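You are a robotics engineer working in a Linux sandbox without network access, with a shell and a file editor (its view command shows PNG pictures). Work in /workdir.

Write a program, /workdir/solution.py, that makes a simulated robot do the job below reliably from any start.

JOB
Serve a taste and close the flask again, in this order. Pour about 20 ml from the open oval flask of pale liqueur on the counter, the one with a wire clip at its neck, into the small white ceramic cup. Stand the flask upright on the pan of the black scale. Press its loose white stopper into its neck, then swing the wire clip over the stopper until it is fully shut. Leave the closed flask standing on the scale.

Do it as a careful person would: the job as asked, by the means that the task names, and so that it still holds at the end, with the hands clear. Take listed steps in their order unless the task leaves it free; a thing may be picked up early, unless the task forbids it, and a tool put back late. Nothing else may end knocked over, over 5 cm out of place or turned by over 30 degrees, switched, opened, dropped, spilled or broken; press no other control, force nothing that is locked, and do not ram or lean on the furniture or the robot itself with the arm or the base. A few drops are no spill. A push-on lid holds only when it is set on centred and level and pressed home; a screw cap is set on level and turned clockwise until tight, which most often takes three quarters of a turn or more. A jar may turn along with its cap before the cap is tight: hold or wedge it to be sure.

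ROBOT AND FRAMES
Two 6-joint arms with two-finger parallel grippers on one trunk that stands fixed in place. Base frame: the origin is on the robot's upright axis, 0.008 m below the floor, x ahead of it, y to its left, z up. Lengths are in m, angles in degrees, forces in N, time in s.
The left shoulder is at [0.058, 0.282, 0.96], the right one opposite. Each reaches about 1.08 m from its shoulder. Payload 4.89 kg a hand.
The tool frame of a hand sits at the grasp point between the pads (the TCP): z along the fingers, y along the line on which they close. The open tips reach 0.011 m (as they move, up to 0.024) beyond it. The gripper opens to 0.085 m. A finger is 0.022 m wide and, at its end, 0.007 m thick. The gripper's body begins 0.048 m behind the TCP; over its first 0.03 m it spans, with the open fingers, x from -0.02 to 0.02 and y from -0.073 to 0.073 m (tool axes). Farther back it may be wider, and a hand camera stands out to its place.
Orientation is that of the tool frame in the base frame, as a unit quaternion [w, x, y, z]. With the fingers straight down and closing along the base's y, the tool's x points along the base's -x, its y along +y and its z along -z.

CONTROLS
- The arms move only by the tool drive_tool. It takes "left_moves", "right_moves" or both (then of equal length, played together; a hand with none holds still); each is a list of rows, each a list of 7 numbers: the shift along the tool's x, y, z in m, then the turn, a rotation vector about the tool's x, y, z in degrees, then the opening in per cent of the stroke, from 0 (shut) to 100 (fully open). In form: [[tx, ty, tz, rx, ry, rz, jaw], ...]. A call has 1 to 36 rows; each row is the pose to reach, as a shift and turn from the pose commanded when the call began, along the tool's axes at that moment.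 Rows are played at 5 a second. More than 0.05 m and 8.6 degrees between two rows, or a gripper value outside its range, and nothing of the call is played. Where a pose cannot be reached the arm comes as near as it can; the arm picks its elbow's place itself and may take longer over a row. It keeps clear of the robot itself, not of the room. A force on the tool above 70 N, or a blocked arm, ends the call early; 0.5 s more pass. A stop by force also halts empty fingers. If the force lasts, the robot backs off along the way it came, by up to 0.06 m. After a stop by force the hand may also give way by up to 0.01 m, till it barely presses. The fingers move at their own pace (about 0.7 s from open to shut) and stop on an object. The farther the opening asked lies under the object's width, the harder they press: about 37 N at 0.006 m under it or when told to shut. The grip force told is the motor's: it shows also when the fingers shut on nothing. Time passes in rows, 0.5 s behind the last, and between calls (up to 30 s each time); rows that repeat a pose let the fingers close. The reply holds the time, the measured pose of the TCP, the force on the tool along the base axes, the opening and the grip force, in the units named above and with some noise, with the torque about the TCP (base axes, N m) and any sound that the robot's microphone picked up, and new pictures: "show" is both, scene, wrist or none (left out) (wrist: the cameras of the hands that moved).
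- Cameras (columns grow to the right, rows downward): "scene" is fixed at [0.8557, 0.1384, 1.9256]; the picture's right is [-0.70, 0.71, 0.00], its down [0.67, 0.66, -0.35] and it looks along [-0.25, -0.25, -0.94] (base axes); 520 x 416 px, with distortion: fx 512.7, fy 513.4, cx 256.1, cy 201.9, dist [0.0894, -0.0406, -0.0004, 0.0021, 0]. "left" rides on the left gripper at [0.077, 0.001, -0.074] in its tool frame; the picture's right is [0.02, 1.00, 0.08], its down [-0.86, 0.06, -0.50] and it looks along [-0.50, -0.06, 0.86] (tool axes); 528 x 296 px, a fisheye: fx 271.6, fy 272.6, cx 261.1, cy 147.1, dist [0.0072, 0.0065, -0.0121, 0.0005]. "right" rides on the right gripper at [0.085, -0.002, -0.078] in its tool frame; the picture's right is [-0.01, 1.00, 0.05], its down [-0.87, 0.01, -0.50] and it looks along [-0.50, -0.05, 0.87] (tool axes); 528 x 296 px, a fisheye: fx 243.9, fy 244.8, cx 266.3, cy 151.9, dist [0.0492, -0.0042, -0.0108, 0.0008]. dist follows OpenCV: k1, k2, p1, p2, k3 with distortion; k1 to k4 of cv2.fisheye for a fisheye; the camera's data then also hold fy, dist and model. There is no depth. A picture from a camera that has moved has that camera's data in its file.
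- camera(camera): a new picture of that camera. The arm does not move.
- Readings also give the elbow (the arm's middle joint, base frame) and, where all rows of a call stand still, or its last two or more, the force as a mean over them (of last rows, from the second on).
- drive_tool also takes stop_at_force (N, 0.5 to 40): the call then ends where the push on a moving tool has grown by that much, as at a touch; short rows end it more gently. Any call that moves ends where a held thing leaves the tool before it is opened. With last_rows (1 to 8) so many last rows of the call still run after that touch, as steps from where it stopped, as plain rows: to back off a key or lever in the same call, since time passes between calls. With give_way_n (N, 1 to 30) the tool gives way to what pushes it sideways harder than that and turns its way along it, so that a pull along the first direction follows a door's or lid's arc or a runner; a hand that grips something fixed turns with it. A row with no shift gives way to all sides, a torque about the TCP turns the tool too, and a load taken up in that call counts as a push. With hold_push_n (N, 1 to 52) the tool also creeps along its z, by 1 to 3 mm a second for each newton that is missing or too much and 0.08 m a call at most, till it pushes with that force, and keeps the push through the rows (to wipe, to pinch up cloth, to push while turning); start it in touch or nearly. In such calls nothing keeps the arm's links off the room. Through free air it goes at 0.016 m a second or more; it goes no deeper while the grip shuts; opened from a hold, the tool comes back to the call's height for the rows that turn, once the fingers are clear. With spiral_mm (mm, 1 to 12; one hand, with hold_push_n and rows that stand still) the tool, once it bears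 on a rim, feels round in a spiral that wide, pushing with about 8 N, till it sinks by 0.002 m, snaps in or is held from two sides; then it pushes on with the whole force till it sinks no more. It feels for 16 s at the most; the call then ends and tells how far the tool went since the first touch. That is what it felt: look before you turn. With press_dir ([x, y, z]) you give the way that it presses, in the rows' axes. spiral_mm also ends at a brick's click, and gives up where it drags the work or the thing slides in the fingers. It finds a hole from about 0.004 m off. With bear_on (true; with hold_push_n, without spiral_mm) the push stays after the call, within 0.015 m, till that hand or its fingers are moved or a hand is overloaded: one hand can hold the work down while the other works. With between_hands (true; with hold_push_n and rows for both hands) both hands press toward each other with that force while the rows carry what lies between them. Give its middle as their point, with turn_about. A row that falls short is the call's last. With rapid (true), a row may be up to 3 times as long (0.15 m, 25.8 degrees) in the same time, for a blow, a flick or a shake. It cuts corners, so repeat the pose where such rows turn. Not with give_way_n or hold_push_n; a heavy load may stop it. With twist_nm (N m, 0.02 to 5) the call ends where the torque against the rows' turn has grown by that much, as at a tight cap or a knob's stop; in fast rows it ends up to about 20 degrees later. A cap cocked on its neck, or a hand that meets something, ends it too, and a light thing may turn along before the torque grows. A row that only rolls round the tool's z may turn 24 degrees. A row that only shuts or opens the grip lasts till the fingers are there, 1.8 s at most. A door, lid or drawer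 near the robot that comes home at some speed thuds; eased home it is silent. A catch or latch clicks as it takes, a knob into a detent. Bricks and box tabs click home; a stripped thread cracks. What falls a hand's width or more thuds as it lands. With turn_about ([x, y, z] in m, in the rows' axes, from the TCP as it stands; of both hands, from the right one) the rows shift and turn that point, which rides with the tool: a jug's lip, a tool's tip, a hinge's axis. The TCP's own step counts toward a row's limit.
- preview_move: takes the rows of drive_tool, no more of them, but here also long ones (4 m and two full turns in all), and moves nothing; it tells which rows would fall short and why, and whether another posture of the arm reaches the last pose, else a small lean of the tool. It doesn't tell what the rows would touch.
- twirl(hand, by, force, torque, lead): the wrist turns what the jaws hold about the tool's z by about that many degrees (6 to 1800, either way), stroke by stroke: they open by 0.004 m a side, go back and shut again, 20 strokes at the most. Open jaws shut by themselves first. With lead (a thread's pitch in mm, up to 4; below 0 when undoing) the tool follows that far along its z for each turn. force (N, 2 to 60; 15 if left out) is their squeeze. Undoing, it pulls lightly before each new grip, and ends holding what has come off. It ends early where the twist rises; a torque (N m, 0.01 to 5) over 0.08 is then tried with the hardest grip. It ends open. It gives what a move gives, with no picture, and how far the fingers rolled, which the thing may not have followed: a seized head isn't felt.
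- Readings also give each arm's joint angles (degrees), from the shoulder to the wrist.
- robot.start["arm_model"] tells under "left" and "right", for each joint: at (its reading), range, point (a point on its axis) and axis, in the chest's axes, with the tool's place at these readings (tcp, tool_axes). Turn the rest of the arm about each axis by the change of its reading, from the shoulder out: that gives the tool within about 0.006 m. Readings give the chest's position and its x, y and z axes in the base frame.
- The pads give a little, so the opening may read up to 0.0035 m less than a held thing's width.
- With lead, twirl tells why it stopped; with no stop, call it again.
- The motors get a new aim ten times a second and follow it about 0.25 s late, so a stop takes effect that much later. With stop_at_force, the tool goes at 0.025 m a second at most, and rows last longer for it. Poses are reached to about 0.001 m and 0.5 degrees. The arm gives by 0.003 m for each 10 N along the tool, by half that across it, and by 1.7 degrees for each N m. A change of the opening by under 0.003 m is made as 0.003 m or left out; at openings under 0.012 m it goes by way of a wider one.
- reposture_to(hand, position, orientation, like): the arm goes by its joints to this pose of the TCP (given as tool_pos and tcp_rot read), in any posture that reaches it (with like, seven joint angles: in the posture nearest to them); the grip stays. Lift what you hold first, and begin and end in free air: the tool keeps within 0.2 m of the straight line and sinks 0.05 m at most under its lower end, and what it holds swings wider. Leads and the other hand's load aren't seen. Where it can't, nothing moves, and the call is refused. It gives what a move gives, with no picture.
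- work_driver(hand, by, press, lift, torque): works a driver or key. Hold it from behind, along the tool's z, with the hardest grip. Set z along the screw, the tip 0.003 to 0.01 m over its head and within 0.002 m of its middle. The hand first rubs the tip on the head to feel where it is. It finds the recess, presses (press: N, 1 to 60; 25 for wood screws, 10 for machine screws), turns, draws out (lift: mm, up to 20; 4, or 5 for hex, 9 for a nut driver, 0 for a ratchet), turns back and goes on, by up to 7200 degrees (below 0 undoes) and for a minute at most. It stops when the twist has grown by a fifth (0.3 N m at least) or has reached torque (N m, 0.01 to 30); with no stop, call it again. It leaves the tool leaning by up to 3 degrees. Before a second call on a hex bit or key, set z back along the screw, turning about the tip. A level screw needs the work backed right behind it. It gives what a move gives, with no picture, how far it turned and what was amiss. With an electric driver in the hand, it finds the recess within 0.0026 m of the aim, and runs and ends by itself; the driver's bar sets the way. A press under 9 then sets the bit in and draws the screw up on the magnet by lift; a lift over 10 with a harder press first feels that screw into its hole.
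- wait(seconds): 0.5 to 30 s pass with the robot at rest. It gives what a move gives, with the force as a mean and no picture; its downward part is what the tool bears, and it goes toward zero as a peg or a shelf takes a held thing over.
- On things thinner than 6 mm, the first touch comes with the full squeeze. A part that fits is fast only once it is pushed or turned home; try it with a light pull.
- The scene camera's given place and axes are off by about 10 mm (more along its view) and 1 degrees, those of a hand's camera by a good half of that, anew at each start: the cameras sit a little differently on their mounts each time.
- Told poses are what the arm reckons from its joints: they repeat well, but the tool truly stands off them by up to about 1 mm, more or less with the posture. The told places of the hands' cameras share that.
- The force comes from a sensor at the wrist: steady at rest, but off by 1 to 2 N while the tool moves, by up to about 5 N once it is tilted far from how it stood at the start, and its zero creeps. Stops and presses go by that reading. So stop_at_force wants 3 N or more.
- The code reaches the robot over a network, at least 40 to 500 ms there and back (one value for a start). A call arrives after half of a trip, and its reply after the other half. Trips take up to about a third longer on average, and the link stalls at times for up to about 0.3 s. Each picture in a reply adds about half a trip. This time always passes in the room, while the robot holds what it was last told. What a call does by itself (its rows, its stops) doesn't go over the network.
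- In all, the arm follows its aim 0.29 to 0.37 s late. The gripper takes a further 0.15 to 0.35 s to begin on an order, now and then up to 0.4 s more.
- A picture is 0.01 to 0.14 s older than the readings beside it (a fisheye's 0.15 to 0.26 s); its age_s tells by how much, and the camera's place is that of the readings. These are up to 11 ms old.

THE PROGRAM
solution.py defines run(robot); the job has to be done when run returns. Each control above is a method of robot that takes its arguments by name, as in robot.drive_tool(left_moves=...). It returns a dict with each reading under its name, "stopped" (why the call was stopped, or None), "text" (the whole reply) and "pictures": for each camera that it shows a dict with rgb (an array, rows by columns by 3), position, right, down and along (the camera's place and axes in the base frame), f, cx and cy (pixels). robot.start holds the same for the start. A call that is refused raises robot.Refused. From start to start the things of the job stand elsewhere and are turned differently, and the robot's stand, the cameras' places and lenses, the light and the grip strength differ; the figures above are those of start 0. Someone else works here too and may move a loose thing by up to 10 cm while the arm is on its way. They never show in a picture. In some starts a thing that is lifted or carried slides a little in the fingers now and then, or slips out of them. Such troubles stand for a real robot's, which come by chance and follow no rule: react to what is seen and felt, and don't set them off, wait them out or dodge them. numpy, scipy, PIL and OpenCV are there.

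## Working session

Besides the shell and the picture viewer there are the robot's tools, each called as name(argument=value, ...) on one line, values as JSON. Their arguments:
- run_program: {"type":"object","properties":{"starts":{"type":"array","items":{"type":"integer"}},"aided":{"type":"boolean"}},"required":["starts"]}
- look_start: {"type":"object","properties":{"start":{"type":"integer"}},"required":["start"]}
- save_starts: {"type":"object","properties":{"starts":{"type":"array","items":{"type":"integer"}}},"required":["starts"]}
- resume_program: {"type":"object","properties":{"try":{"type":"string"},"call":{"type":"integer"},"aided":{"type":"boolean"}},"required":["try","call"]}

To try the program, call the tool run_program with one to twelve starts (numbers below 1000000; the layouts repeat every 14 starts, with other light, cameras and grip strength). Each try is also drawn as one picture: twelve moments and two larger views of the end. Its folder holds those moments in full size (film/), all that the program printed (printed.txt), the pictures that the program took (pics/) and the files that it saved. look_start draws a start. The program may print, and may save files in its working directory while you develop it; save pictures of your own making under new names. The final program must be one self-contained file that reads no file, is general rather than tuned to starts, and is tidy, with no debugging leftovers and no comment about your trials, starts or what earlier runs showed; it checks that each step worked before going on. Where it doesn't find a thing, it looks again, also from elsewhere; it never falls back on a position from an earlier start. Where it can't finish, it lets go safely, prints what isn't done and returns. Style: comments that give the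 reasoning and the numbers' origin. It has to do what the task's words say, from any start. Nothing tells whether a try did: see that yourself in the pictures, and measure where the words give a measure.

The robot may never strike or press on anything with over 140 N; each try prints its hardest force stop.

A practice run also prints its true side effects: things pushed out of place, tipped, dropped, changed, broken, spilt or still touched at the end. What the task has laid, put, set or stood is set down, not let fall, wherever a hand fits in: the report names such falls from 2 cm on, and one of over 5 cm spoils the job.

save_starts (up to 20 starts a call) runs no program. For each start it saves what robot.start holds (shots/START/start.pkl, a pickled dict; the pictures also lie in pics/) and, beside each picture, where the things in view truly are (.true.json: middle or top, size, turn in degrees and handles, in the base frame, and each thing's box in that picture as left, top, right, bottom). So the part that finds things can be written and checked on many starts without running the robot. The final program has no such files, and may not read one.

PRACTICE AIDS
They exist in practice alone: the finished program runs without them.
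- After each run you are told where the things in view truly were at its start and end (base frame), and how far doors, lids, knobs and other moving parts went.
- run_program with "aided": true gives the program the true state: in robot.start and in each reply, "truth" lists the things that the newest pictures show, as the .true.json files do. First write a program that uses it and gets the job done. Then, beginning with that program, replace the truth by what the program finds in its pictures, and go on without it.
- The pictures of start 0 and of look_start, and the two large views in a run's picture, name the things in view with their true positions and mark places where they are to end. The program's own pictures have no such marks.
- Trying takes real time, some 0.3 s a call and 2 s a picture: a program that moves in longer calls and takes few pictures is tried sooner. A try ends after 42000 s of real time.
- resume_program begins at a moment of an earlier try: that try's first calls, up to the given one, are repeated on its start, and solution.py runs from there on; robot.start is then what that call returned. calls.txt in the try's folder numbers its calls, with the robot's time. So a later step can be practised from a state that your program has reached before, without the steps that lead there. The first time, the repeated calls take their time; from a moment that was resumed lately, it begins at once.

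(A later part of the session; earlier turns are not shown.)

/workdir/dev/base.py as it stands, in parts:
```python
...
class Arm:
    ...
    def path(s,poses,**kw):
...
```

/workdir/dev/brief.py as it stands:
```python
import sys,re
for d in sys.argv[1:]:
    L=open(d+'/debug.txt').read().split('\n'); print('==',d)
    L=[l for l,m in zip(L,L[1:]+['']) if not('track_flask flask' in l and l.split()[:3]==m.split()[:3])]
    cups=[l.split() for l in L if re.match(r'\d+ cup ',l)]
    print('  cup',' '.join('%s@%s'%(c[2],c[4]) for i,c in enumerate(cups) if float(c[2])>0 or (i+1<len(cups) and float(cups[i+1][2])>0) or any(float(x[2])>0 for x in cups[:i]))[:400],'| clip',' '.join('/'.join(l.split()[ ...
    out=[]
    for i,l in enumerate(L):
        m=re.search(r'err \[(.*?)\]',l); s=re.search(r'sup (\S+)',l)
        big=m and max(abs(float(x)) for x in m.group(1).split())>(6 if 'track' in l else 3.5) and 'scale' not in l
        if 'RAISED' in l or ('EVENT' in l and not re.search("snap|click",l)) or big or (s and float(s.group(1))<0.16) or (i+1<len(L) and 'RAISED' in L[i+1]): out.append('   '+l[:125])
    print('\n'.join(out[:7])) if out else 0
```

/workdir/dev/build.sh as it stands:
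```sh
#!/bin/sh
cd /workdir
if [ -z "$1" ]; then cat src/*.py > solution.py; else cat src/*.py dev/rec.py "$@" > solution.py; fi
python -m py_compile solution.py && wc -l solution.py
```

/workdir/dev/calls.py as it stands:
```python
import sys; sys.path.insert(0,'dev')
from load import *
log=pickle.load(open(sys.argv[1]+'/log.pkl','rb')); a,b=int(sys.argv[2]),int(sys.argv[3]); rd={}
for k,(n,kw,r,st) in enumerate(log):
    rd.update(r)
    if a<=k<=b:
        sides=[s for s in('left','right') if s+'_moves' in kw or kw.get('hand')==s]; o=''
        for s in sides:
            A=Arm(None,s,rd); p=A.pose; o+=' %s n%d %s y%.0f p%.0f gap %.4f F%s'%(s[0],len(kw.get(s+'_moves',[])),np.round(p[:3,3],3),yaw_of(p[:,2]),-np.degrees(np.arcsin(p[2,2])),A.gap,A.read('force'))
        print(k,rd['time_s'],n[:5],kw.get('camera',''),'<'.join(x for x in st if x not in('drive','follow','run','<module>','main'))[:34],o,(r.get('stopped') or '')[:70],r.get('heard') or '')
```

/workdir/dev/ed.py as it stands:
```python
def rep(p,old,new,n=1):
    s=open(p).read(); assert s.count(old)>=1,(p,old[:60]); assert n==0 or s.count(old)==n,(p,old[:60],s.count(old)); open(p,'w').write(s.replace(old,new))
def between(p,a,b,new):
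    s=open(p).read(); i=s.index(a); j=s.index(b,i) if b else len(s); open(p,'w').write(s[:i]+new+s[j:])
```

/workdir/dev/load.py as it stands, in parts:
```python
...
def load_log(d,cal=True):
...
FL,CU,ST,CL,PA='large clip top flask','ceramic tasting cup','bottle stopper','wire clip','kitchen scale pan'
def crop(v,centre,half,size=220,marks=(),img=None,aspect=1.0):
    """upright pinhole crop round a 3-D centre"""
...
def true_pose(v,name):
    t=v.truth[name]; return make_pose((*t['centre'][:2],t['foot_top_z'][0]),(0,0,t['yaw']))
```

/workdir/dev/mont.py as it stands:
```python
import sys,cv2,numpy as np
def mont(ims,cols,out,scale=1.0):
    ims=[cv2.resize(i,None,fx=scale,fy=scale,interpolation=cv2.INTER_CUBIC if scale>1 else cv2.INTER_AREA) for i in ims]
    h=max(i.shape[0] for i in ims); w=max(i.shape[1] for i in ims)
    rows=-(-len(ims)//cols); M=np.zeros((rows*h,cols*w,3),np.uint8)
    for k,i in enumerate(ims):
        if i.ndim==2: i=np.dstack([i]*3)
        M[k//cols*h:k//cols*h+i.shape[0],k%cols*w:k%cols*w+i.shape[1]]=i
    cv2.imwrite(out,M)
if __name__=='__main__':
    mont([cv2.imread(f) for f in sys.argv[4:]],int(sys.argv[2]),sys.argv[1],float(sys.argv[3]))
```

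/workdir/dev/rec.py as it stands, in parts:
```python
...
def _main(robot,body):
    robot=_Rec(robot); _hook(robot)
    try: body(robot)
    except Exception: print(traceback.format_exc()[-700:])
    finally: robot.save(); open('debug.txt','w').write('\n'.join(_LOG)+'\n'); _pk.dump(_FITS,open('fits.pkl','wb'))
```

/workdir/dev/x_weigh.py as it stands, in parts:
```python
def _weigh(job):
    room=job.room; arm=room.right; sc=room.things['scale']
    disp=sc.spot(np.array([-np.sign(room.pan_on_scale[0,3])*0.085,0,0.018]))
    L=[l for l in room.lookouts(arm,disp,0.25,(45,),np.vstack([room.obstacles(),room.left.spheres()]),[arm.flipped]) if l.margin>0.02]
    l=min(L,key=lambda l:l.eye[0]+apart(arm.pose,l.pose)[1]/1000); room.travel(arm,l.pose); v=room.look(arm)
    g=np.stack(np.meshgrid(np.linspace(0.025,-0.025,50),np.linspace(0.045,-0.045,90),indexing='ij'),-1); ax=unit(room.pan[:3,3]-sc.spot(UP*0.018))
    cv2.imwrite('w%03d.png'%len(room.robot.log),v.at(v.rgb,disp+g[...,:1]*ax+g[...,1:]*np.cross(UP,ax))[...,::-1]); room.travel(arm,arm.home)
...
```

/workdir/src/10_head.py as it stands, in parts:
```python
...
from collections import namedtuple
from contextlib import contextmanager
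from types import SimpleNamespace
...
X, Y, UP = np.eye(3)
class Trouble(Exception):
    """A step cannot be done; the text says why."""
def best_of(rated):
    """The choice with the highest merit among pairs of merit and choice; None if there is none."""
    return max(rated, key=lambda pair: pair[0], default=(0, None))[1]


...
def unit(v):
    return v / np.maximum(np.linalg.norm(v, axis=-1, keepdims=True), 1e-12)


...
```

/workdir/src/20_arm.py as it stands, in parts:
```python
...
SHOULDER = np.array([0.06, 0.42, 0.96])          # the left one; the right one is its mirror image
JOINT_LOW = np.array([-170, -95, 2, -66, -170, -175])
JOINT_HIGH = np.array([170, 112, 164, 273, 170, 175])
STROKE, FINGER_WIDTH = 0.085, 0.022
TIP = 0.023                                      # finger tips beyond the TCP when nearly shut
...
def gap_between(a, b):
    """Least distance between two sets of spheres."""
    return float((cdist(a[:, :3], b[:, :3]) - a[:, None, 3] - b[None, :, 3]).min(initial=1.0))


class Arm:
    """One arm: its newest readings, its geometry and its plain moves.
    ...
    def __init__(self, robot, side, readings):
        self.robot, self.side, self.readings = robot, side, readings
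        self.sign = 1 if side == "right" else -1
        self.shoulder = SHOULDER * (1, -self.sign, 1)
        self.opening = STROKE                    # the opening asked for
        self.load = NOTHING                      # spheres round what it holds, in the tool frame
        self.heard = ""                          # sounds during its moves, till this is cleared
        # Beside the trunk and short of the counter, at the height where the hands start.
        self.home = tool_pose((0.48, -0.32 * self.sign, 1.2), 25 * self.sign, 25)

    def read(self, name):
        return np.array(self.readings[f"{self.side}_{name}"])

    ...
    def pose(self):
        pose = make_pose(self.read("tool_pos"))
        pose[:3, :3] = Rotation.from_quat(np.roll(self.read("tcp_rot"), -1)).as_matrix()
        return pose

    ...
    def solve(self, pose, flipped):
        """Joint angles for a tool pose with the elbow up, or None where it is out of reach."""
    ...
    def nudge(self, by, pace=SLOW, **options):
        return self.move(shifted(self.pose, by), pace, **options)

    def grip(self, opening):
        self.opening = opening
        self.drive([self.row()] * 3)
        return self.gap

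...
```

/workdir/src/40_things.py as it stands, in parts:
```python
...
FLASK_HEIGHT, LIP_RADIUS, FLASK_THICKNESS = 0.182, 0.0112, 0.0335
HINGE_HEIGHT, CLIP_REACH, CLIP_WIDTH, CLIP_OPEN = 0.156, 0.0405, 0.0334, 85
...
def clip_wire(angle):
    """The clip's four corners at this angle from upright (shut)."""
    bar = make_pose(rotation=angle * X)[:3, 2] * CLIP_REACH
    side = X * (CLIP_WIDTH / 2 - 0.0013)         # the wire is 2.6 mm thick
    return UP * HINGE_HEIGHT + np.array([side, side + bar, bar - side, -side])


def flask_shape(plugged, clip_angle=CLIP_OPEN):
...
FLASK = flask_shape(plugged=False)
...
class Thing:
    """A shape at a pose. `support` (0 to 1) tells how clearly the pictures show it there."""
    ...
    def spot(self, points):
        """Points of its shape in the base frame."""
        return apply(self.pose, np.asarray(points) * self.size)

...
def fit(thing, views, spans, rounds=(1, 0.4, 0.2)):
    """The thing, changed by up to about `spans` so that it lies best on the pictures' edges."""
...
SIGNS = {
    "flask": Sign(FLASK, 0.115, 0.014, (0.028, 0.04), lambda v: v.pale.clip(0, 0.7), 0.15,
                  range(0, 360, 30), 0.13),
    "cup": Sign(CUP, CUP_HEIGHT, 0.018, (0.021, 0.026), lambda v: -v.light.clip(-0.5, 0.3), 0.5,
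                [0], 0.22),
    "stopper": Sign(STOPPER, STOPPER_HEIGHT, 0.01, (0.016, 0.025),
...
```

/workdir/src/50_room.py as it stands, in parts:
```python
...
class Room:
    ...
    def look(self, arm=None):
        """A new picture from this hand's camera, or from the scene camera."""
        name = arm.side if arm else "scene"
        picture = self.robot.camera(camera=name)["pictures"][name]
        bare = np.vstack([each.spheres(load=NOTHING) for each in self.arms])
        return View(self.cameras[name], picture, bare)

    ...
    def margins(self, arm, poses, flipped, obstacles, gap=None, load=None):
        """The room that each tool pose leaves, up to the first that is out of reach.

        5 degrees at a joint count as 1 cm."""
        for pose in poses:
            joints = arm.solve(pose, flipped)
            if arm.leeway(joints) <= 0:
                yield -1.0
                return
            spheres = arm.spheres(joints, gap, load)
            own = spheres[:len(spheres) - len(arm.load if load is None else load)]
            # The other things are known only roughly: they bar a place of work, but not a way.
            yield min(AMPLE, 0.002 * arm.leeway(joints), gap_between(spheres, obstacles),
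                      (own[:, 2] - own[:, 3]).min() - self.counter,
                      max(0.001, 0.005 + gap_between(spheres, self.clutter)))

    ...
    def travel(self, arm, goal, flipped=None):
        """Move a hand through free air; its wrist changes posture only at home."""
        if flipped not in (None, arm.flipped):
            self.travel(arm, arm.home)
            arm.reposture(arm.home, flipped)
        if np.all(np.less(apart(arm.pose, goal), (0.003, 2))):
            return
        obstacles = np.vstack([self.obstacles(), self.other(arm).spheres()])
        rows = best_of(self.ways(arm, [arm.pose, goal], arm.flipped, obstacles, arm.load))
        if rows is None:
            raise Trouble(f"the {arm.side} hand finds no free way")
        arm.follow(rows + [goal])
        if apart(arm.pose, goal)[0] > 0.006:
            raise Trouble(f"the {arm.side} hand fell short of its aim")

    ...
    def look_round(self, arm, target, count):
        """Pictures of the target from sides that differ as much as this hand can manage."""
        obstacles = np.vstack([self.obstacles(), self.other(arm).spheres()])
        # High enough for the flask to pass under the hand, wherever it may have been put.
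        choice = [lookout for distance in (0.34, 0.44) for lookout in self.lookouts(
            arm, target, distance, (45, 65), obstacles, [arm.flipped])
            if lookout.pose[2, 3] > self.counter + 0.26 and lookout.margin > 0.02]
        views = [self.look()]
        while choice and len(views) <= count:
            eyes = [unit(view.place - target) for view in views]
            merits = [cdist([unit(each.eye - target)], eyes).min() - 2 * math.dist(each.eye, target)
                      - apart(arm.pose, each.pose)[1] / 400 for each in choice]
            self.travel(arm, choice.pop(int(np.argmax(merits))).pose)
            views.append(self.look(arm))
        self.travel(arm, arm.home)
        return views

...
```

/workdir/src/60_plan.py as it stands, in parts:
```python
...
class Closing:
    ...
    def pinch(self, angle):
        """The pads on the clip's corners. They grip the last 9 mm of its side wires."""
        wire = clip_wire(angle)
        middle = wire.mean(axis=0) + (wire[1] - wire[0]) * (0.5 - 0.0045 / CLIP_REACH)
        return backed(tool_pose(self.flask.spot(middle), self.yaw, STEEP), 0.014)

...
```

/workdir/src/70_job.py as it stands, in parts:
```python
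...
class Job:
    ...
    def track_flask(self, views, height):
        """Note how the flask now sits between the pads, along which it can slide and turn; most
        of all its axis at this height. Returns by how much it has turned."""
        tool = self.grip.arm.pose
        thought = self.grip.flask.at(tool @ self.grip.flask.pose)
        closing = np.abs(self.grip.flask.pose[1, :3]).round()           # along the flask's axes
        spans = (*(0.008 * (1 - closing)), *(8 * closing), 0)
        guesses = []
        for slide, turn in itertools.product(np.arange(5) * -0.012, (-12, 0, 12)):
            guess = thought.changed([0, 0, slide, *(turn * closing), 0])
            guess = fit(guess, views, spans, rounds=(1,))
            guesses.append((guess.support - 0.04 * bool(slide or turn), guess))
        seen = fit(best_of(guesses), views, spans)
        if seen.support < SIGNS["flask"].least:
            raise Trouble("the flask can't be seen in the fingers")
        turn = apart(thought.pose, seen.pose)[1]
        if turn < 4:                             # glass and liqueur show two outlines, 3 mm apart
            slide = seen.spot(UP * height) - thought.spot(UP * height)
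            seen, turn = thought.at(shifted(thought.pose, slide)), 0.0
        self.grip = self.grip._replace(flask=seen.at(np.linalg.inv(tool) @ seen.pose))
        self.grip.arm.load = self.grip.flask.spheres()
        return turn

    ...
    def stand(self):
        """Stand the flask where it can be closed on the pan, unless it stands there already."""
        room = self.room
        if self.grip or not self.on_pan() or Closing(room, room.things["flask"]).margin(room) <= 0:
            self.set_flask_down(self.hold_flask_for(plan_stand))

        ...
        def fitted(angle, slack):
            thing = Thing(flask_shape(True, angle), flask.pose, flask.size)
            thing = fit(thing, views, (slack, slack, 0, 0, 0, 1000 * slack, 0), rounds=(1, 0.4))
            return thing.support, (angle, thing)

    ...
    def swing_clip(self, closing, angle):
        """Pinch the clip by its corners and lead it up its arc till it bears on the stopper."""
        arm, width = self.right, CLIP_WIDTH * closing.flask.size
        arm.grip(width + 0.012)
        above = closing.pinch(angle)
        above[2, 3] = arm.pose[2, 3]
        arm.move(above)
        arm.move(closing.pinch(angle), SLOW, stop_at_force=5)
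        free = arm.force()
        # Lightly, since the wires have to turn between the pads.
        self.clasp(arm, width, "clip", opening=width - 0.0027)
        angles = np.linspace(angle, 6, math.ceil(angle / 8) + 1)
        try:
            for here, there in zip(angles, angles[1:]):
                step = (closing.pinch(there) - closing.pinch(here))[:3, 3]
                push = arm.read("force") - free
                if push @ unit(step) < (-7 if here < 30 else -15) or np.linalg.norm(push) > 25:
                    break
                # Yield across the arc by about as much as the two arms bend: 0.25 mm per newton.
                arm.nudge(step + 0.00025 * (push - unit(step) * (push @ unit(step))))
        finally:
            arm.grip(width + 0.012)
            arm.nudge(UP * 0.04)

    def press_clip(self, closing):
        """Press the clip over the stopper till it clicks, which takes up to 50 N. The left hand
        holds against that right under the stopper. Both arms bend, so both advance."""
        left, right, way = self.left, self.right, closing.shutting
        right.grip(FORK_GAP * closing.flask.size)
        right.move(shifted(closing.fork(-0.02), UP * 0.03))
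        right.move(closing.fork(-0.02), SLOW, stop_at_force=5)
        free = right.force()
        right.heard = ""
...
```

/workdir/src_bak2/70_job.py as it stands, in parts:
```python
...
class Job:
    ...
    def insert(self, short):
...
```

```bash
cd /workdir && python dev/calls.py runs/024_start21 183 200 | cut -c1-150; python dev/calls.py runs/024_start24 186 200 | cut -c1-150; python - <<'EOF'
import sys; sys.path.insert(0,'dev')
from load import *
for d,ks in(('runs/024_start20',(27,28,29)),('runs/024_start26',(53,54))):
    log=pickle.load(open(d+'/log.pkl','rb'))
    for k in ks:
        n,kw,r,st=log[k]; t=r['text']; print(k,n,st[:5],len(kw.get('left_moves',[])),r.get('left_joint angles'),r.get('left_tool_pos'),r.get('right_tool_pos'),[l[:260] for l in t.split('\n') if not l.startswith(('left_','right_','time','chest'))])
EOF
```

```text
183 453.6 camer right look<flask_held<__enter__<shut_cli   
184 455.7 drive  grip<swing_clip<shut_clip<succeeds  r n3 [ 0.845 -0.226  1.124] y51 p60 gap 0.0444 F[0.  1.6 1.2]  
185 457.9 drive  move<swing_clip<shut_clip<succeeds  r n7 [ 0.889 -0.171  1.123] y52 p60 gap 0.0444 F[0.  1.3 1.2]  
186 462.7 drive  move<swing_clip<shut_clip<succeeds  r n17 [ 0.89  -0.171  1.044] y52 p60 gap 0.0440 F[0.2 1.2 1.5]  
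187 464.0 wait  force<swing_clip<shut_clip<succeed   
188 465.4 drive  grip<clasp<swing_clip<shut_clip<su  r n3 [ 0.89  -0.171  1.045] y52 p60 gap 0.0440 F[0.  1.6 1.5]  
189 467.6 drive  grip<clasp<swing_clip<shut_clip<su  r n3 [ 0.889 -0.171  1.045] y53 p60 gap 0.0328 F[-0.1  1.2  1.5]  
190 468.7 drive  move<nudge<swing_clip<shut_clip<su  r n2 [ 0.89  -0.171  1.046] y52 p59 gap 0.0328 F[-0.1  0.5 -5.2]  
191 469.9 drive  move<nudge<swing_clip<shut_clip<su  r n2 [ 0.889 -0.172  1.05 ] y52 p59 gap 0.0324 F[ 2.3  2.2 -7.9]  
192 471.1 drive  move<nudge<swing_clip<shut_clip<su  r n2 [ 0.888 -0.174  1.055] y52 p59 gap 0.0324 F[ 2.4  3.7 -7. ]  
193 472.3 drive  move<nudge<swing_clip<shut_clip<su  r n2 [ 0.886 -0.176  1.059] y52 p59 gap 0.0328 F[ 1.8  3.1 -4.3]  
194 473.5 drive  move<nudge<swing_clip<shut_clip<su  r n2 [ 0.885 -0.178  1.062] y52 p59 gap 0.0328 F[ 2.6  4.  -4.2]  
195 474.7 drive  move<nudge<swing_clip<shut_clip<su  r n2 [ 0.883 -0.18   1.066] y52 p59 gap 0.0328 F[ 3.3  4.9 -4.3]  
196 475.8 drive  move<nudge<swing_clip<shut_clip<su  r n2 [ 0.881 -0.182  1.068] y52 p59 gap 0.0328 F[ 5.   6.  -5.4]  
197 477.0 drive  move<nudge<swing_clip<shut_clip<su  r n2 [ 0.879 -0.185  1.07 ] y52 p59 gap 0.0328 F[ 5.6  8.1 -4.3]  
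198 479.3 drive  grip<swing_clip<shut_clip<succeeds  r n3 [ 0.879 -0.185  1.07 ] y52 p59 gap 0.0456 F[0.4 1.4 0.8]  
199 481.9 drive  move<nudge<swing_clip<shut_clip<su  r n9 [ 0.878 -0.187  1.112] y52 p60 gap 0.0456 F[-0.1  2.1  0.7]  
200 483.4 drive  grip<flask_held<__exit__<shut_clip  l n3 [ 0.86  -0.187  0.974] y-38 p-0 gap 0.0376 F[3.1 0.  3.1]  
186 454.2 drive  grip<swing_clip<shut_clip<succeeds  r n3 [ 0.851 -0.161  1.106] y54 p60 gap 0.0444 F[-1.2 -0.9  0.7]  
187 456.0 drive  move<swing_clip<shut_clip<succeeds  r n6 [ 0.89  -0.106  1.106] y55 p60 gap 0.0444 F[-1.6 -1.   0.4]  
188 460.7 drive  move<swing_clip<shut_clip<succeeds  r n17 [ 0.89  -0.106  1.029] y56 p60 gap 0.0444 F[-2.  -0.9  0.9]  
189 461.9 wait  force<swing_clip<shut_clip<succeed   
190 463.1 drive  grip<clasp<swing_clip<shut_clip<su  r n3 [ 0.89  -0.106  1.029] y55 p60 gap 0.0411 F[-1.4 -1.3  0.2]  
191 465.2 drive  grip<clasp<swing_clip<shut_clip<su  r n3 [ 0.89  -0.106  1.029] y55 p60 gap 0.0323 F[-2.4 -1.4  0.4]  
192 466.2 drive  move<nudge<swing_clip<shut_clip<su  r n2 [ 0.89  -0.106  1.031] y55 p60 gap 0.0323 F[-2.5 -0.2 -5.2]  
193 467.3 drive  move<nudge<swing_clip<shut_clip<su  r n2 [ 0.889 -0.107  1.036] y55 p60 gap 0.0323 F[-2.1 -0.2 -5.3]  
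194 468.4 drive  move<nudge<swing_clip<shut_clip<su  r n2 [ 0.888 -0.108  1.041] y55 p60 gap 0.0323 F[-1.4  0.4 -3. ]  
195 469.4 drive  move<nudge<swing_clip<shut_clip<su  r n2 [ 0.886 -0.11   1.044] y55 p60 gap 0.0323 F[-0.2  1.5 -2.5]  
196 470.5 drive  move<nudge<swing_clip<shut_clip<su  r n2 [ 0.885 -0.112  1.048] y55 p60 gap 0.0328 F[ 0.5  2.2 -2.2]  
197 471.5 drive  move<nudge<swing_clip<shut_clip<su  r n2 [ 0.883 -0.114  1.051] y55 p60 gap 0.0328 F[-0.2  2.  -4. ]  
198 472.6 drive  move<nudge<swing_clip<shut_clip<su  r n2 [ 0.881 -0.118  1.053] y55 p60 gap 0.0328 F[ 1.7  3.1 -4. ]  
199 473.7 drive  move<nudge<swing_clip<shut_clip<su  r n2 [ 0.879 -0.12   1.055] y55 p59 gap 0.0328 F[ 2.2  4.5 -3.3]  
200 476.2 drive  grip<swing_clip<shut_clip<succeeds  r n3 [ 0.879 -0.119  1.055] y55 p59 gap 0.0455 F[-1.4 -1.  -0.2]  
27 drive_tool ['drive', 'follow', 'travel', 'lift_flask', 'hold_flask_for'] 36 [-8.0, -6.1, 0.0, 109.8, 124.0, 90.8, 50.3] [0.5864, 0.3621, 1.0966] [0.4804, -0.3197, 1.1997] ["left joints allow a turn about the tool's z of: [220.0, -120.0]"]
28 drive_tool ['drive', 'follow', 'travel', 'lift_flask', 'hold_flask_for'] 36 [27.5, 40.4, 0.0, 71.6, 96.3, 159.3, -69.2] [0.7343, 0.1734, 1.0269] [0.4804, -0.3197, 1.1996] ["left joints allow a turn about the tool's z of: [0.0, -90.0]"]
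29 drive_tool ['drive', 'follow', 'travel', 'lift_flask', 'hold_flask_for'] 8 [28.1, 41.0, 0.0, 71.6, 97.8, 160.7, -73.1] [0.7368, 0.1652, 1.0267] [0.4804, -0.3197, 1.1997] ["left hand out of reach, approached as far as the arm can: row 5 (row 5: the arm would meet the robot's body; short by 0.003 m and 1.0 degrees)", "left joints allow a turn about the tool's z of: [0.0, -90.0]"]
53 camera ['look', 'look_round', 'find_missing', 'recover', 'succeeds'] 0 None None None ['taken']
54 drive_tool ['drive', 'follow', 'travel', 'look_round', 'find_missing'] 7 [-40.1, -50.5, 0.0, 145.0, 120.0, 29.8, 140.2] [0.4383, 0.2887, 1.1345] [0.4796, 0.0364, 0.9877] ["left hand out of reach, approached as far as the arm can: row 5 (row 5: the arm would meet the robot's body; short by 0.016 m and 4.0 degrees)", "left joints allow a turn about the tool's z of: [310.0, -30.0]"]
```

```bash
cd /workdir && cat > dev/t_swing.py <<'EOF'
import sys; sys.path.insert(0,'dev')
from load import *
for d in sys.argv[1:]:
    log=pickle.load(open(d+'/log.pkl','rb')); rd={}; out=None; ang=None
    for k,(n,kw,r,st) in enumerate(log):
        rd.update(r)
        for t in r.get('truth') or []:
            if t['name']==CL:
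                ang=t['now']
                if out: print(out,'->',ang); out=None
        if 'swing_clip' not in st: continue
        A=Arm(None,'right',rd)
        if n=='wait': free=A.read('mean force'); out='%s %d %s:'%(d[-7:],k,ang); first=1
        elif out and 'nudge' in st and A.gap<.04:
            s=A.pose[:3,:3]@kw['right_moves'][-1][:3]; p=A.read('force')-free
            if first: out+=' gap %.1f/%.1f gf %.0f |'%(A.gap*1000,kw['right_moves'][-1][6]*.85,A.read('grip_force')); first=0
            out+=' %.0f'%(-p@unit(s)); way='push' if s@A.pose[:3,2]*0+s[:2]@A.pose[:2,2]>0 else 'pull'
        elif out and 'nudge' in st: out+=' '+way
EOF
python dev/t_swing.py runs/023_start{15,16,21} runs/024_start{14,18,21,24}
```

```text
start15 184 85.0: -> 85.0
start16 145 85.0: -> 85.0
start21 141 85.0: -> 85.0
start14 146 85.0: -> 85.0
start18 185 85.0: -> 85.0
start18 220 55.1: -> 55.1
start21 187 85.0: -> 85.0
start21 227 38.4: -> 38.4
start21 262 37.3: -> 37.3
start21 298 32.9: -> 32.9
start21 332 29.1: -> 29.1
start24 189 85.0: -> 85.0
start24 229 35.2: -> 35.2
start24 263 31.9: -> 31.9
start24 297 29.1: -> 29.1
start24 333 24.5: -> 24.5
```

```bash
cd /workdir && sed -i "s/for t in r.get('truth') or \[\]:/for t in (r.get('truth') or []) if n=='camera' else []:/" dev/t_swing.py && python dev/t_swing.py runs/023_start{15,16,21} runs/024_start{14,18,21,24}
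```

```text
start15 184 85.0: gap 32.8/30.5 gf 13 | 5 3 7 7 5 4 4 4 5 6 9 push -> 5.6
start16 145 85.0: gap 32.5/30.6 gf 15 | 3 3 2 2 2 3 4 4 2 3 7 pull -> 5.6
start21 141 85.0: gap 32.4/30.6 gf 28 | 6 8 9 9 10 9 10 12 -0 push -> 5.5
start14 146 85.0: gap 32.7/30.6 gf 13 | 6 4 6 5 6 3 3 4 5 6 10 push -> 5.5
start18 185 85.0: gap 32.9/30.5 gf 18 | 3 3 3 3 1 1 pull -> 55.1
start18 220 55.1: gap 32.9/30.5 gf 17 | 4 5 5 5 5 4 8 pull -> 5.6
start21 187 85.0: gap 32.8/30.6 gf 18 | 6 9 9 6 7 7 9 10 pull -> 38.4
start21 227 38.4: gap 32.8/30.6 gf 18 | 4 8 pull -> 37.3
start21 262 37.3: gap 32.8/30.6 gf 18 | 6 7 11 pull -> 32.9
start21 298 32.9: gap 32.8/30.6 gf 18 | 5 7 pull -> 29.1
start21 332 29.1: gap 32.8/30.6 gf 18 | 4 7 pull -> 24.8
start24 189 85.0: gap 32.3/30.5 gf 16 | 6 6 4 5 5 6 7 8 pull -> 35.2
start24 229 35.2: gap 32.8/30.5 gf 16 | 4 8 pull -> 31.9
start24 263 31.9: gap 32.8/30.5 gf 16 | 3 7 pull -> 29.0
start24 297 29.0: gap 32.8/30.5 gf 16 | 6 8 pull -> 24.5
start24 333 24.5: gap 32.8/30.5 gf 17 | 4 6 6 5 pull -> 5.6
```

```bash
cd /workdir && python - <<'EOF'
import sys; sys.path.insert(0,'dev')
from ed import *
P='src/60_plan.py'; J='src/70_job.py'; R='src/50_room.py'; A='src/20_arm.py'
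between(J,'        angles = np.linspace(angle, 6','    def press_clip','''        limit = 12                               # their friction alone holds it back with 2 to 12 N
        try:
            while angle > -10:                   # the arms bend, so it lags by a degree per newton
                turn = 8 if angle > 22 else 4
                step = (closing.pinch(angle - turn) - closing.pinch(angle))[:3, 3]
                push = arm.read("force") - free
                against = -push @ unit(step)
                if angle > 22:
                    limit = max(limit, against + 4)
                if against > limit or np.linalg.norm(push) > 25:
                    break
                arm.nudge(step + 0.00025 * (push + unit(step) * against))    # yield across the arc
                angle -= turn
            arm.nudge(0.0005 * push)             # or the flask would spring back as the pads part
        finally:
            arm.grip(width + 0.012)
            arm.nudge(UP * 0.04)

''')
rep(J,'''        if seen.support < SIGNS["flask"].least:
            raise Trouble("the flask can't be seen in the fingers")''','''        if seen.support < SIGNS["flask"].least / 2:                      # the hand hides half of it
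            raise Trouble("the flask can't be seen in the fingers")''')
between(A,'JOINT_LOW','STROKE, FINGER','''# The joints' ranges, cut where the elbow would meet the trunk (2nd) and the hand the wrist (5th).
JOINT_LOW = np.array([-170, -47, 2, -66, -152, -175])
JOINT_HIGH = np.array([170, 112, 164, 273, 152, 175])
''')
rep(A,'''        self.heard = "" ''','''        self.barred = np.zeros((0, 6))           # joint angles at which it has fallen short
        self.heard = "" ''')
rep(R,'''            # The other things are known only roughly: they bar a place of work, but not a way.
''','''            barred = np.abs(arm.barred - joints).max(axis=1).min(initial=90) < 15
            # What is known only roughly bars a place of work, but not a way.
''')
rep(R,'''max(0.001, 0.005 + gap_between(spheres, self.clutter)))''','''max(0.001, 0.005 + gap_between(spheres, self.clutter) - barred))''')
rep(R,'''            raise Trouble(f"the {arm.side} hand fell short''','''            arm.barred = np.vstack([arm.barred, arm.solve(goal, arm.flipped)])
            raise Trouble(f"the {arm.side} hand fell short''')
rep(R,'''            self.travel(arm, choice.pop(int(np.argmax(merits))).pose)
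            views.append(self.look(arm))
''','''            with suppress(Trouble):              # any other lookout will do as well
                self.travel(arm, choice.pop(int(np.argmax(merits))).pose)
                views.append(self.look(arm))
''')
rep('src/10_head.py','import contextmanager','import contextmanager, suppress')
EOF
cat > dev/t_clip.py <<'EOF'
import sys; sys.path.insert(0,'dev')
from load import *
ims=[]
for d in sys.argv[1:]:
    views,cams,h,truth,log=load_log(d); V=[v for v in views if 'clip_angle' in v.st][:2]
    p=true_pose(V[1],FL); sz=V[1].truth[FL]['size'][2]/FLASK_HEIGHT
    print(d,[(a,round(fit(Thing(flask_shape(True,a),p,sz),V,(.001,.001,0,0,0,1,0),rounds=(1,.4)).support*100)) for a in (60,70,74,78,82,84,85,87,90)])
    w=Thing(FLASK,p,sz).spot(clip_wire(85)); w=np.vstack([np.linspace(a,b,8) for a,b in zip(w,w[1:])])
    ims.append(np.vstack([crop(v,p[:3,3]+UP*.16,.06,300,[(w,(0,0,255))],img=v.rgb*(0.5+.5*v.clear[...,None])) for v in V]))
cv2.imwrite('pics/m.png',np.hstack(ims))
EOF
python dev/t_clip.py runs/024_start{18,21,24,14}
```

```text
runs/024_start18 [(60, 27), (70, 25), (74, 26), (78, 27), (82, 28), (84, 26), (85, 31), (87, 31), (90, 30)]
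runs/024_start21 [(60, 19), (70, 23), (74, 22), (78, 24), (82, 26), (84, 23), (85, 22), (87, 28), (90, 26)]
runs/024_start24 [(60, 27), (70, 29), (74, 30), (78, 29), (82, 31), (84, 30), (85, 31), (87, 31), (90, 32)]
runs/024_start14 [(60, 27), (70, 34), (74, 35), (78, 35), (82, 35), (84, 35), (85, 36), (87, 38), (90, 36)]
```

View /workdir/pics/m.png

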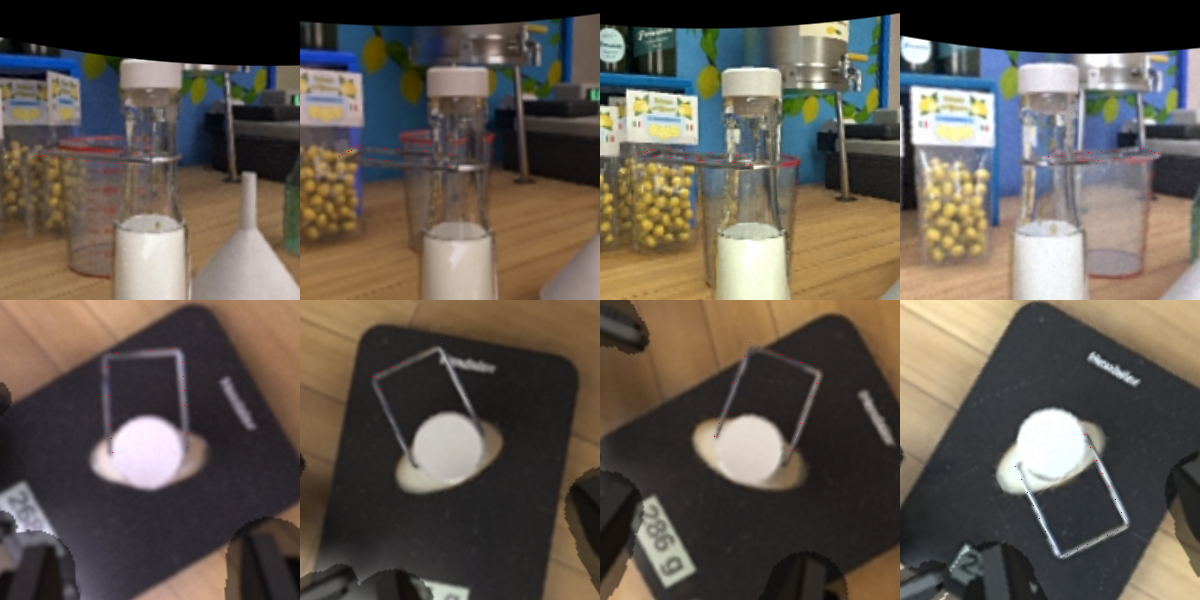

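```bash
cd /workdir && python - <<'EOF'
import sys; sys.path.insert(0,'dev')
from ed import *
J='src/70_job.py'
between(J,'''        angle, flask = best_of(fitted(each''','''        if flask.support < SIGNS["flask"].least:
            self.room.miss''','''        # Near level the pictures tell it poorly, and pinching too low does no harm.
        finer = [CLIP_OPEN] if angle >= 60 else range(max(0, angle - 4), angle + 5)
        angle, flask = best_of(fitted(each, 0.001) for each in finer)
''')
EOF
cat dev/x_weigh.py; export OMP_NUM_THREADS=1; (timeout 550 python dev/t_fake.py 0 7 > /tmp/a.txt 2>&1 & timeout 550 python dev/t_fake.py 7 14 > /tmp/b.txt 2>&1; wait); cat /tmp/a.txt /tmp/b.txt | grep -v "The cup"
```

```text
def _weigh(job):
    room=job.room; arm=room.right; sc=room.things['scale']
    disp=sc.spot(np.array([-np.sign(room.pan_on_scale[0,3])*0.085,0,0.018]))
    L=[l for l in room.lookouts(arm,disp,0.25,(45,),np.vstack([room.obstacles(),room.left.spheres()]),[arm.flipped]) if l.margin>0.02]
    l=min(L,key=lambda l:l.eye[0]+apart(arm.pose,l.pose)[1]/1000); room.travel(arm,l.pose); v=room.look(arm)
    g=np.stack(np.meshgrid(np.linspace(0.025,-0.025,50),np.linspace(0.045,-0.045,90),indexing='ij'),-1); ax=unit(room.pan[:3,3]-sc.spot(UP*0.018))
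    cv2.imwrite('w%03d.png'%len(room.robot.log),v.at(v.rgb,disp+g[...,:1]*ax+g[...,1:]*np.cross(UP,ax))[...,::-1]); room.travel(arm,arm.home)
def _body(robot):
    job=Job(robot); job.room.survey(); job.stand(); _weigh(job); job.pour(); job.stand(); _weigh(job); job.plug(); job.shut_clip(); job.withdraw()
def run(robot): _main(robot,_body)
0  ok lf rows 802 jump 12 t 9
1  ok lf rows 785 jump 21 t 6
2  ok rf rows 1064 jump 13 t 8
3  ok lf rows 809 jump 11 t 12
4  ok rf lf rows 1214 jump 16 t 17
5  ok lf rows 988 jump 10 t 9
6  ok rf lf rows 1111 jump 25 t 60
7  ok rf rf rows 1102 jump 25 t 14
8  ok lf rows 823 jump 14 t 18
9  ok rf rows 1032 jump 14 t 8
10  ok lf rf rows 1329 jump 16 t 14
11  ok lf rows 1042 jump 10 t 16
12  ok rf lf rows 1144 jump 24 t 15
13  ok lf rows 795 jump 12 t 21
```

```bash
cd /workdir && python - <<'EOF'
import sys; sys.path.insert(0,'dev')
from ed import *
between('dev/x_weigh.py','def _body',None,'''_W=[]
def _pre(name):
    f=getattr(Job,name)
    def g(job):
        if name not in _W: job.stand(); _weigh(job); _W.append(name)
        f(job)
    setattr(Job,name,g)
_pre('pour'); _pre('plug')
_run=run
def run(robot): _main(robot,_run)
''')
EOF
dev/build.sh dev/x_weigh.py
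```

```text
1774 solution.py
```

run_program(starts=[26,21,29,31,34], aided=true)

```text
start 26: the program ran to its end; ended at 924 s after 434 calls; force stops 0; side effects: none; picture: runs/025_start26/film.png
truly, at the start (base frame, m): large clip top flask middle [0.596, -0.073, 0.938], turned -73.0 degrees; ceramic tasting cup middle [0.58, 0.057, 0.876], turned 160.0 degrees; kitchen scale pan top [0.777, -0.293, 0.865], turned -94.0 degrees; wire clip middle [0.571, -0.081, 1.005], turned to 85.0 degrees (shut 0.0, open 85.0); kitchen scale tare button middle [0.669, -0.34, 0.866], slid to -0.0 (shut 0.0, open 0.002)
truly, at the end (base frame, m): large clip top flask middle [0.77, -0.295, 0.956], turned -67.0 degrees; ceramic tasting cup middle [0.58, 0.057, 0.876], turned 160.0 degrees; kitchen scale pan top [0.777, -0.293, 0.865], turned -94.0 degrees; wire clip middle [0.77, -0.295, 1.047], turned to 0.0 degrees (shut 0.0, open 85.0); bottle stopper middle [0.77, -0.295, 1.05], turned -85.0 degrees; kitchen scale tare button middle [0.669, -0.34, 0.866], slid to -0.0 (shut 0.0, open 0.002); kitchen scale middle [0.759, -0.291, 0.856], turned -94.0 degrees
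truly, parts that move: wire clip turns from 0 (shut) to 85 (open) degrees: 85 at the start, -0 to 85 on the way, 0 at the end; kitchen scale tare button slides from 0 (shut) to 2 (open) mm: -0 at the start, -0 to -0 on the way, -0 at the end; top base unit drawer slides from 0 (shut) to 475 (open) mm: 0 at the start, 0 to 0 on the way, 0 at the end; second top base unit drawer slides from 0 (shut) to 475 (open) mm: 0 at the start, 0 to 0 on the way, 0 at the end; second base unit drawer slides from 0 (shut) to 475 (open) mm: 0 at the start, 0 to 0 on the way, 0 at the end; second second base unit drawer slides from 0 (shut) to 475 (open) mm: 0 at the start, 0 to 0 on the way, 0 at the end
[ WARN:0@490.472] global loadsave.cpp:1063 imwrite_ Unsupported depth image for selected encoder is fallbacked to CV_8U.
The cup holds about 20 ml.
Trouble: the flask is not where it was.
Trouble: a move of the right hand ended early (stopped in row 1 (right hand): the held thing left the tool; the commanded pose is now the measured one).
Done: the taste is poured, and the closed flask stands on the scale.

start 21: the program ran to its end; ended at 587 s after 281 calls; force stops 0; side effects: none; picture: runs/025_start21/film.png
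truly, at the start (base frame, m): large clip top flask middle [0.67, 0.141, 0.947], turned -82.0 degrees; ceramic tasting cup middle [0.683, 0.26, 0.885], turned 57.0 degrees; kitchen scale pan top [0.874, -0.194, 0.874], turned -74.0 degrees; wire clip middle [0.644, 0.138, 1.014], turned to 85.0 degrees (shut 0.0, open 85.0)
truly, at the end (base frame, m): large clip top flask middle [0.873, -0.191, 0.965], turned 142.0 degrees; ceramic tasting cup middle [0.683, 0.26, 0.885], turned 57.0 degrees; kitchen scale pan top [0.874, -0.194, 0.874], turned -74.0 degrees; wire clip middle [0.873, -0.191, 1.055], turned to 0.0 degrees (shut 0.0, open 85.0); bottle stopper middle [0.873, -0.191, 1.058], turned -131.0 degrees
truly, parts that move: wire clip turns from 0 (shut) to 85 (open) degrees: 85 at the start, -0 to 85 on the way, 0 at the end; top base unit drawer slides from 0 (shut) to 475 (open) mm: 0 at the start, 0 to 0 on the way, 0 at the end; kitchen scale tare button slides from 0 (shut) to 2 (open) mm: -0 at the start, -0 to -0 on the way, -0 at the end; second base unit drawer slides from 0 (shut) to 475 (open) mm: 0 at the start, 0 to 0 on the way, 0 at the end; second second base unit drawer slides from 0 (shut) to 475 (open) mm: 0 at the start, 0 to 0 on the way, 0 at the end; second top base unit drawer slides from 0 (shut) to 475 (open) mm: 0 at the start, 0 to 0 on the way, 0 at the end
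[ WARN:0@434.181] global loadsave.cpp:1063 imwrite_ Unsupported depth image for selected encoder is fallbacked to CV_8U.
The cup holds about 18 ml.
Done: the taste is poured, and the closed flask stands on the scale.

start 29: the program ran to its end; ended at 1292 s after 643 calls; force stops 0; side effects: none; picture: runs/025_start29/film.png
truly, at the start (base frame, m): large clip top flask middle [0.665, 0.025, 0.942], turned -28.0 degrees; ceramic tasting cup middle [0.849, 0.042, 0.88], turned 112.0 degrees; kitchen scale pan top [0.885, -0.254, 0.869], turned -73.0 degrees; wire clip middle [0.653, 0.002, 1.009], turned to 85.0 degrees (shut 0.0, open 85.0)
truly, at the end (base frame, m): large clip top flask middle [0.857, -0.238, 0.96], turned -42.0 degrees; ceramic tasting cup middle [0.849, 0.042, 0.88], turned 112.0 degrees; kitchen scale pan top [0.885, -0.254, 0.869], turned -73.0 degrees; wire clip middle [0.857, -0.238, 1.05], turned to 0.0 degrees (shut 0.0, open 85.0); bottle stopper middle [0.857, -0.238, 1.053], turned -145.0 degrees
truly, parts that move: wire clip turns from 0 (shut) to 85 (open) degrees: 85 at the start, 0 to 85 on the way, 0 at the end; top base unit drawer slides from 0 (shut) to 475 (open) mm: 0 at the start, 0 to 0 on the way, 0 at the end; kitchen scale tare button slides from 0 (shut) to 2 (open) mm: -0 at the start, -0 to -0 on the way, -0 at the end; second base unit drawer slides from 0 (shut) to 475 (open) mm: 0 at the start, 0 to 0 on the way, 0 at the end; second top base unit drawer slides from 0 (shut) to 475 (open) mm: 0 at the start, 0 to 0 on the way, 0 at the end
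[ WARN:0@294.457] global loadsave.cpp:1063 imwrite_ Unsupported depth image for selected encoder is fallbacked to CV_8U.
Trouble: the level in the cup can't be read.
Trouble: the level in the cup can't be read.
Trouble: the cup holds only about 0 ml.
Trouble: the level in the cup can't be read.
The cup holds about 20 ml.
Trouble: the flask's neck can't be seen.
Trouble: the flask's neck can't be seen.
Trouble: the flask's neck can't be seen.
Trouble: the flask is not where it was.
Trouble: the flask is not where it was.
Trouble: the flask slid too far in the fingers.
Done: the taste is poured, and the closed flask stands on the scale.

start 31: the program ran to its end; ended at 895 s after 346 calls; force stops 0; side effects: stock clip/cap tipped; picture: runs/025_start31/film.png
truly, at the start (base frame, m): large clip top flask middle [0.867, -0.016, 0.948], turned -28.0 degrees; ceramic tasting cup middle [0.877, 0.184, 0.886], turned -133.0 degrees; kitchen scale pan top [0.868, -0.3, 0.875], turned -84.0 degrees; wire clip middle [0.855, -0.038, 1.015], turned to 85.0 degrees (shut 0.0, open 85.0)
truly, at the end (base frame, m): large clip top flask middle [0.84, -0.274, 0.966], turned -36.0 degrees; ceramic tasting cup middle [0.877, 0.184, 0.886], turned -133.0 degrees; kitchen scale pan top [0.868, -0.3, 0.875], turned -84.0 degrees; wire clip middle [0.825, -0.295, 1.033], turned to 85.0 degrees (shut 0.0, open 85.0); kitchen scale tare button middle [0.77, -0.366, 0.876], slid to -0.0 (shut 0.0, open 0.002); bottle stopper middle [0.792, -0.317, 0.885], turned -3.0 degrees
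truly, parts that move: wire clip turns from 0 (shut) to 85 (open) degrees: 85 at the start, 85 to 85 on the way, 85 at the end; top base unit drawer slides from 0 (shut) to 475 (open) mm: 0 at the start, 0 to 0 on the way, 0 at the end; kitchen scale tare button slides from 0 (shut) to 2 (open) mm: -0 at the start, -0 to -0 on the way, -0 at the end; second base unit drawer slides from 0 (shut) to 475 (open) mm: 0 at the start, 0 to 0 on the way, 0 at the end; second top base unit drawer slides from 0 (shut) to 475 (open) mm: 0 at the start, 0 to 0 on the way, 0 at the end; second second base unit drawer slides from 0 (shut) to 475 (open) mm: 0 at the start, 0 to 0 on the way, 0 at the end
[ WARN:0@398.348] global loadsave.cpp:1063 imwrite_ Unsupported depth image for selected encoder is fallbacked to CV_8U.
The cup holds about 18 ml.
Trouble: a move of the right hand ended early (stopped in row 7 (right hand): the held thing left the tool; the commanded pose is now the measured one).
The stopper has slipped out of the fingers.
Trouble: the right hand finds no free way.
Trouble: a move of the right hand ended early (stopped in row 14 (right hand): the held thing left the tool; the commanded pose is now the measured one).
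The stopper has slipped out of the fingers.
Trouble: the stopper didn't snap in.
Trouble: the stopper didn't snap in.
Not done: pressing the stopper in, shutting the clip, leaving the closed flask.

start 34: the program ran to its end; ended at 592 s after 260 calls; force stops 0; side effects: none; picture: runs/025_start34/film.png
truly, at the start (base frame, m): large clip top flask middle [0.778, 0.259, 0.936], turned 66.0 degrees; ceramic tasting cup middle [0.805, 0.381, 0.874], turned -30.0 degrees; kitchen scale pan top [0.843, -0.099, 0.863], turned -73.0 degrees; wire clip middle [0.802, 0.249, 1.003], turned to 85.0 degrees (shut 0.0, open 85.0); screw cap middle [0.829, 0.654, 1.06], turned -47.0 degrees
truly, at the end (base frame, m): large clip top flask middle [0.842, -0.102, 0.954], turned -37.0 degrees; ceramic tasting cup middle [0.805, 0.381, 0.874], turned -30.0 degrees; kitchen scale pan top [0.843, -0.099, 0.863], turned -73.0 degrees; wire clip middle [0.842, -0.102, 1.045], turned to 0.0 degrees (shut 0.0, open 85.0); bottle stopper middle [0.842, -0.102, 1.048], turned -142.0 degrees
truly, parts that move: wire clip turns from 0 (shut) to 85 (open) degrees: 85 at the start, 0 to 85 on the way, 0 at the end; top base unit drawer slides from 0 (shut) to 475 (open) mm: 0 at the start, 0 to 0 on the way, 0 at the end; kitchen scale tare button slides from 0 (shut) to 2 (open) mm: -0 at the start, -0 to -0 on the way, -0 at the end; second top base unit drawer slides from 0 (shut) to 475 (open) mm: 0 at the start, 0 to 0 on the way, 0 at the end; second base unit drawer slides from 0 (shut) to 475 (open) mm: 0 at the start, 0 to 0 on the way, 0 at the end; second second base unit drawer slides from 0 (shut) to 475 (open) mm: 0 at the start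, 0 to 0 on the way, 0 at the end
[ WARN:0@248.015] global loadsave.cpp:1063 imwrite_ Unsupported depth image for selected encoder is fallbacked to CV_8U.
The cup holds about 18 ml.
Done: the taste is poured, and the closed flask stands on the scale.
```

```bash
cd /workdir && python dev/brief.py runs/025_start{26,21,29,31,34} | cut -c1-520; cat > dev/t_w.py <<'EOF'
import sys,glob,cv2,numpy as np
cv2.imwrite('/workdir/pics/m.png',np.hstack([np.vstack([cv2.resize(cv2.imread(f),None,fx=1.5,fy=1.5) for f in (sorted(glob.glob(d+'/w[0-9]*.png'))*2)[:2]]) for d in sys.argv[1:]]))
EOF
python dev/t_w.py runs/025_start{26,21,29,31,34}
```

```text
== runs/025_start26
  cup 0.0@80.5 4.1@82.3 9.6@82.7 11.7@82.5 16.2@83.3 16.5@82.1 19.8@83.5 20.4@0.1 | clip 85/85.0 5/5.6 6/5.6 6/5.6 0/0.0
   105 confirm flask sup 0.29 moved 1.3 1.4 err [ 2.5 -4.   0. ] tilt 0.0/0 yaw -3.8
   175 confirm flask sup 0.28 moved 4.3 1.5 err [ 3.2 -4.4  0. ] tilt 0.0/0 yaw -2.4
   259 flask_held flask sup 0.33 moved 1.1 1.4 err [ 1.6 -2.2  0. ] tilt 1.0/1 yaw -0.3
   294 clip_angle RAISED Trouble('the flask is not where it was')
   343 EVENT ['shut_clip', 'g'] None stopped in row 14 (right hand): the held thing left the tool; the commanded pose is now the
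   344 EVENT ['move', 'nudge'] None stopped in row 1 (right hand): the held thing left the tool; the commanded pose is now the m
   347 shut_clip RAISED Trouble('a move of the right hand ended early (stopped in row 1 (right hand): the held thing left the to
== runs/025_start21
  cup 0.0@78.3 3.4@80.2 5.5@81.0 7.5@81.8 14.5@83.4 19.8@81.2 18.3@0.2 | clip 85/85.0 5/5.5 1/0.0
== runs/025_start29
  cup 0.0@82.4 6.8@84.7 12.8@83.8 0.0@82.5 18.9@55.7 0.0@50.4 19.5@55.9 0.0@0.3 18.9@55.5 19.2@48.2 18.9@50.8 0.0@53.7 19.8@56.3 20.1@0.3 | clip 85/85.0 5/5.6 0/0.0 34/33.0 5/5.6 0/0.0
   118 cup 0.0 tilt 82.5
   120 fill_cup RAISED Trouble("the level in the cup can't be read")
   131 cup 0.0 tilt 50.4
   133 fill_cup RAISED Trouble("the level in the cup can't be read")
   145 cup 0.0 tilt 0.3
   145 pour RAISED Trouble('the cup holds only about 0 ml')
   160 cup 0.0 tilt 53.7
== runs/025_start31
  cup 0.0@82.5 6.5@84.3 11.2@83.8 13.7@83.3 18.6@83.7 20.4@80.0 18.3@0.1 | clip 
   197 EVENT ['travel', 'face_flask'] thud stopped in row 7 (right hand): the held thing left the tool; the commanded pose is no
   197 plug RAISED Trouble('a move of the right hand ended early (stopped in row 7 (right hand): the held thing left the tool; t
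   236 plug stopper sup 0.30 moved 0.8 0.0 err [ 0.5  0.9 -0. ] tilt 0.5/180
   244 plug RAISED Trouble('the right hand finds no free way')
   252 EVENT ['travel', 'face_flask'] thud stopped in row 14 (right hand): the held thing left the tool; the commanded pose is n
   252 plug RAISED Trouble('a move of the right hand ended early (stopped in row 14 (right hand): the held thing left the tool; 
   285 plug stopper sup 0.50 moved 1.1 0.0 err [-1.1 -2.  -1.4] tilt 14.6/35
== runs/025_start34
  cup 0.0@82.3 6.5@84.6 12.0@83.8 11.8@82.7 20.1@85.4 18.3@0.2 | clip 85/85.0 0/0.0 0/0.0
```

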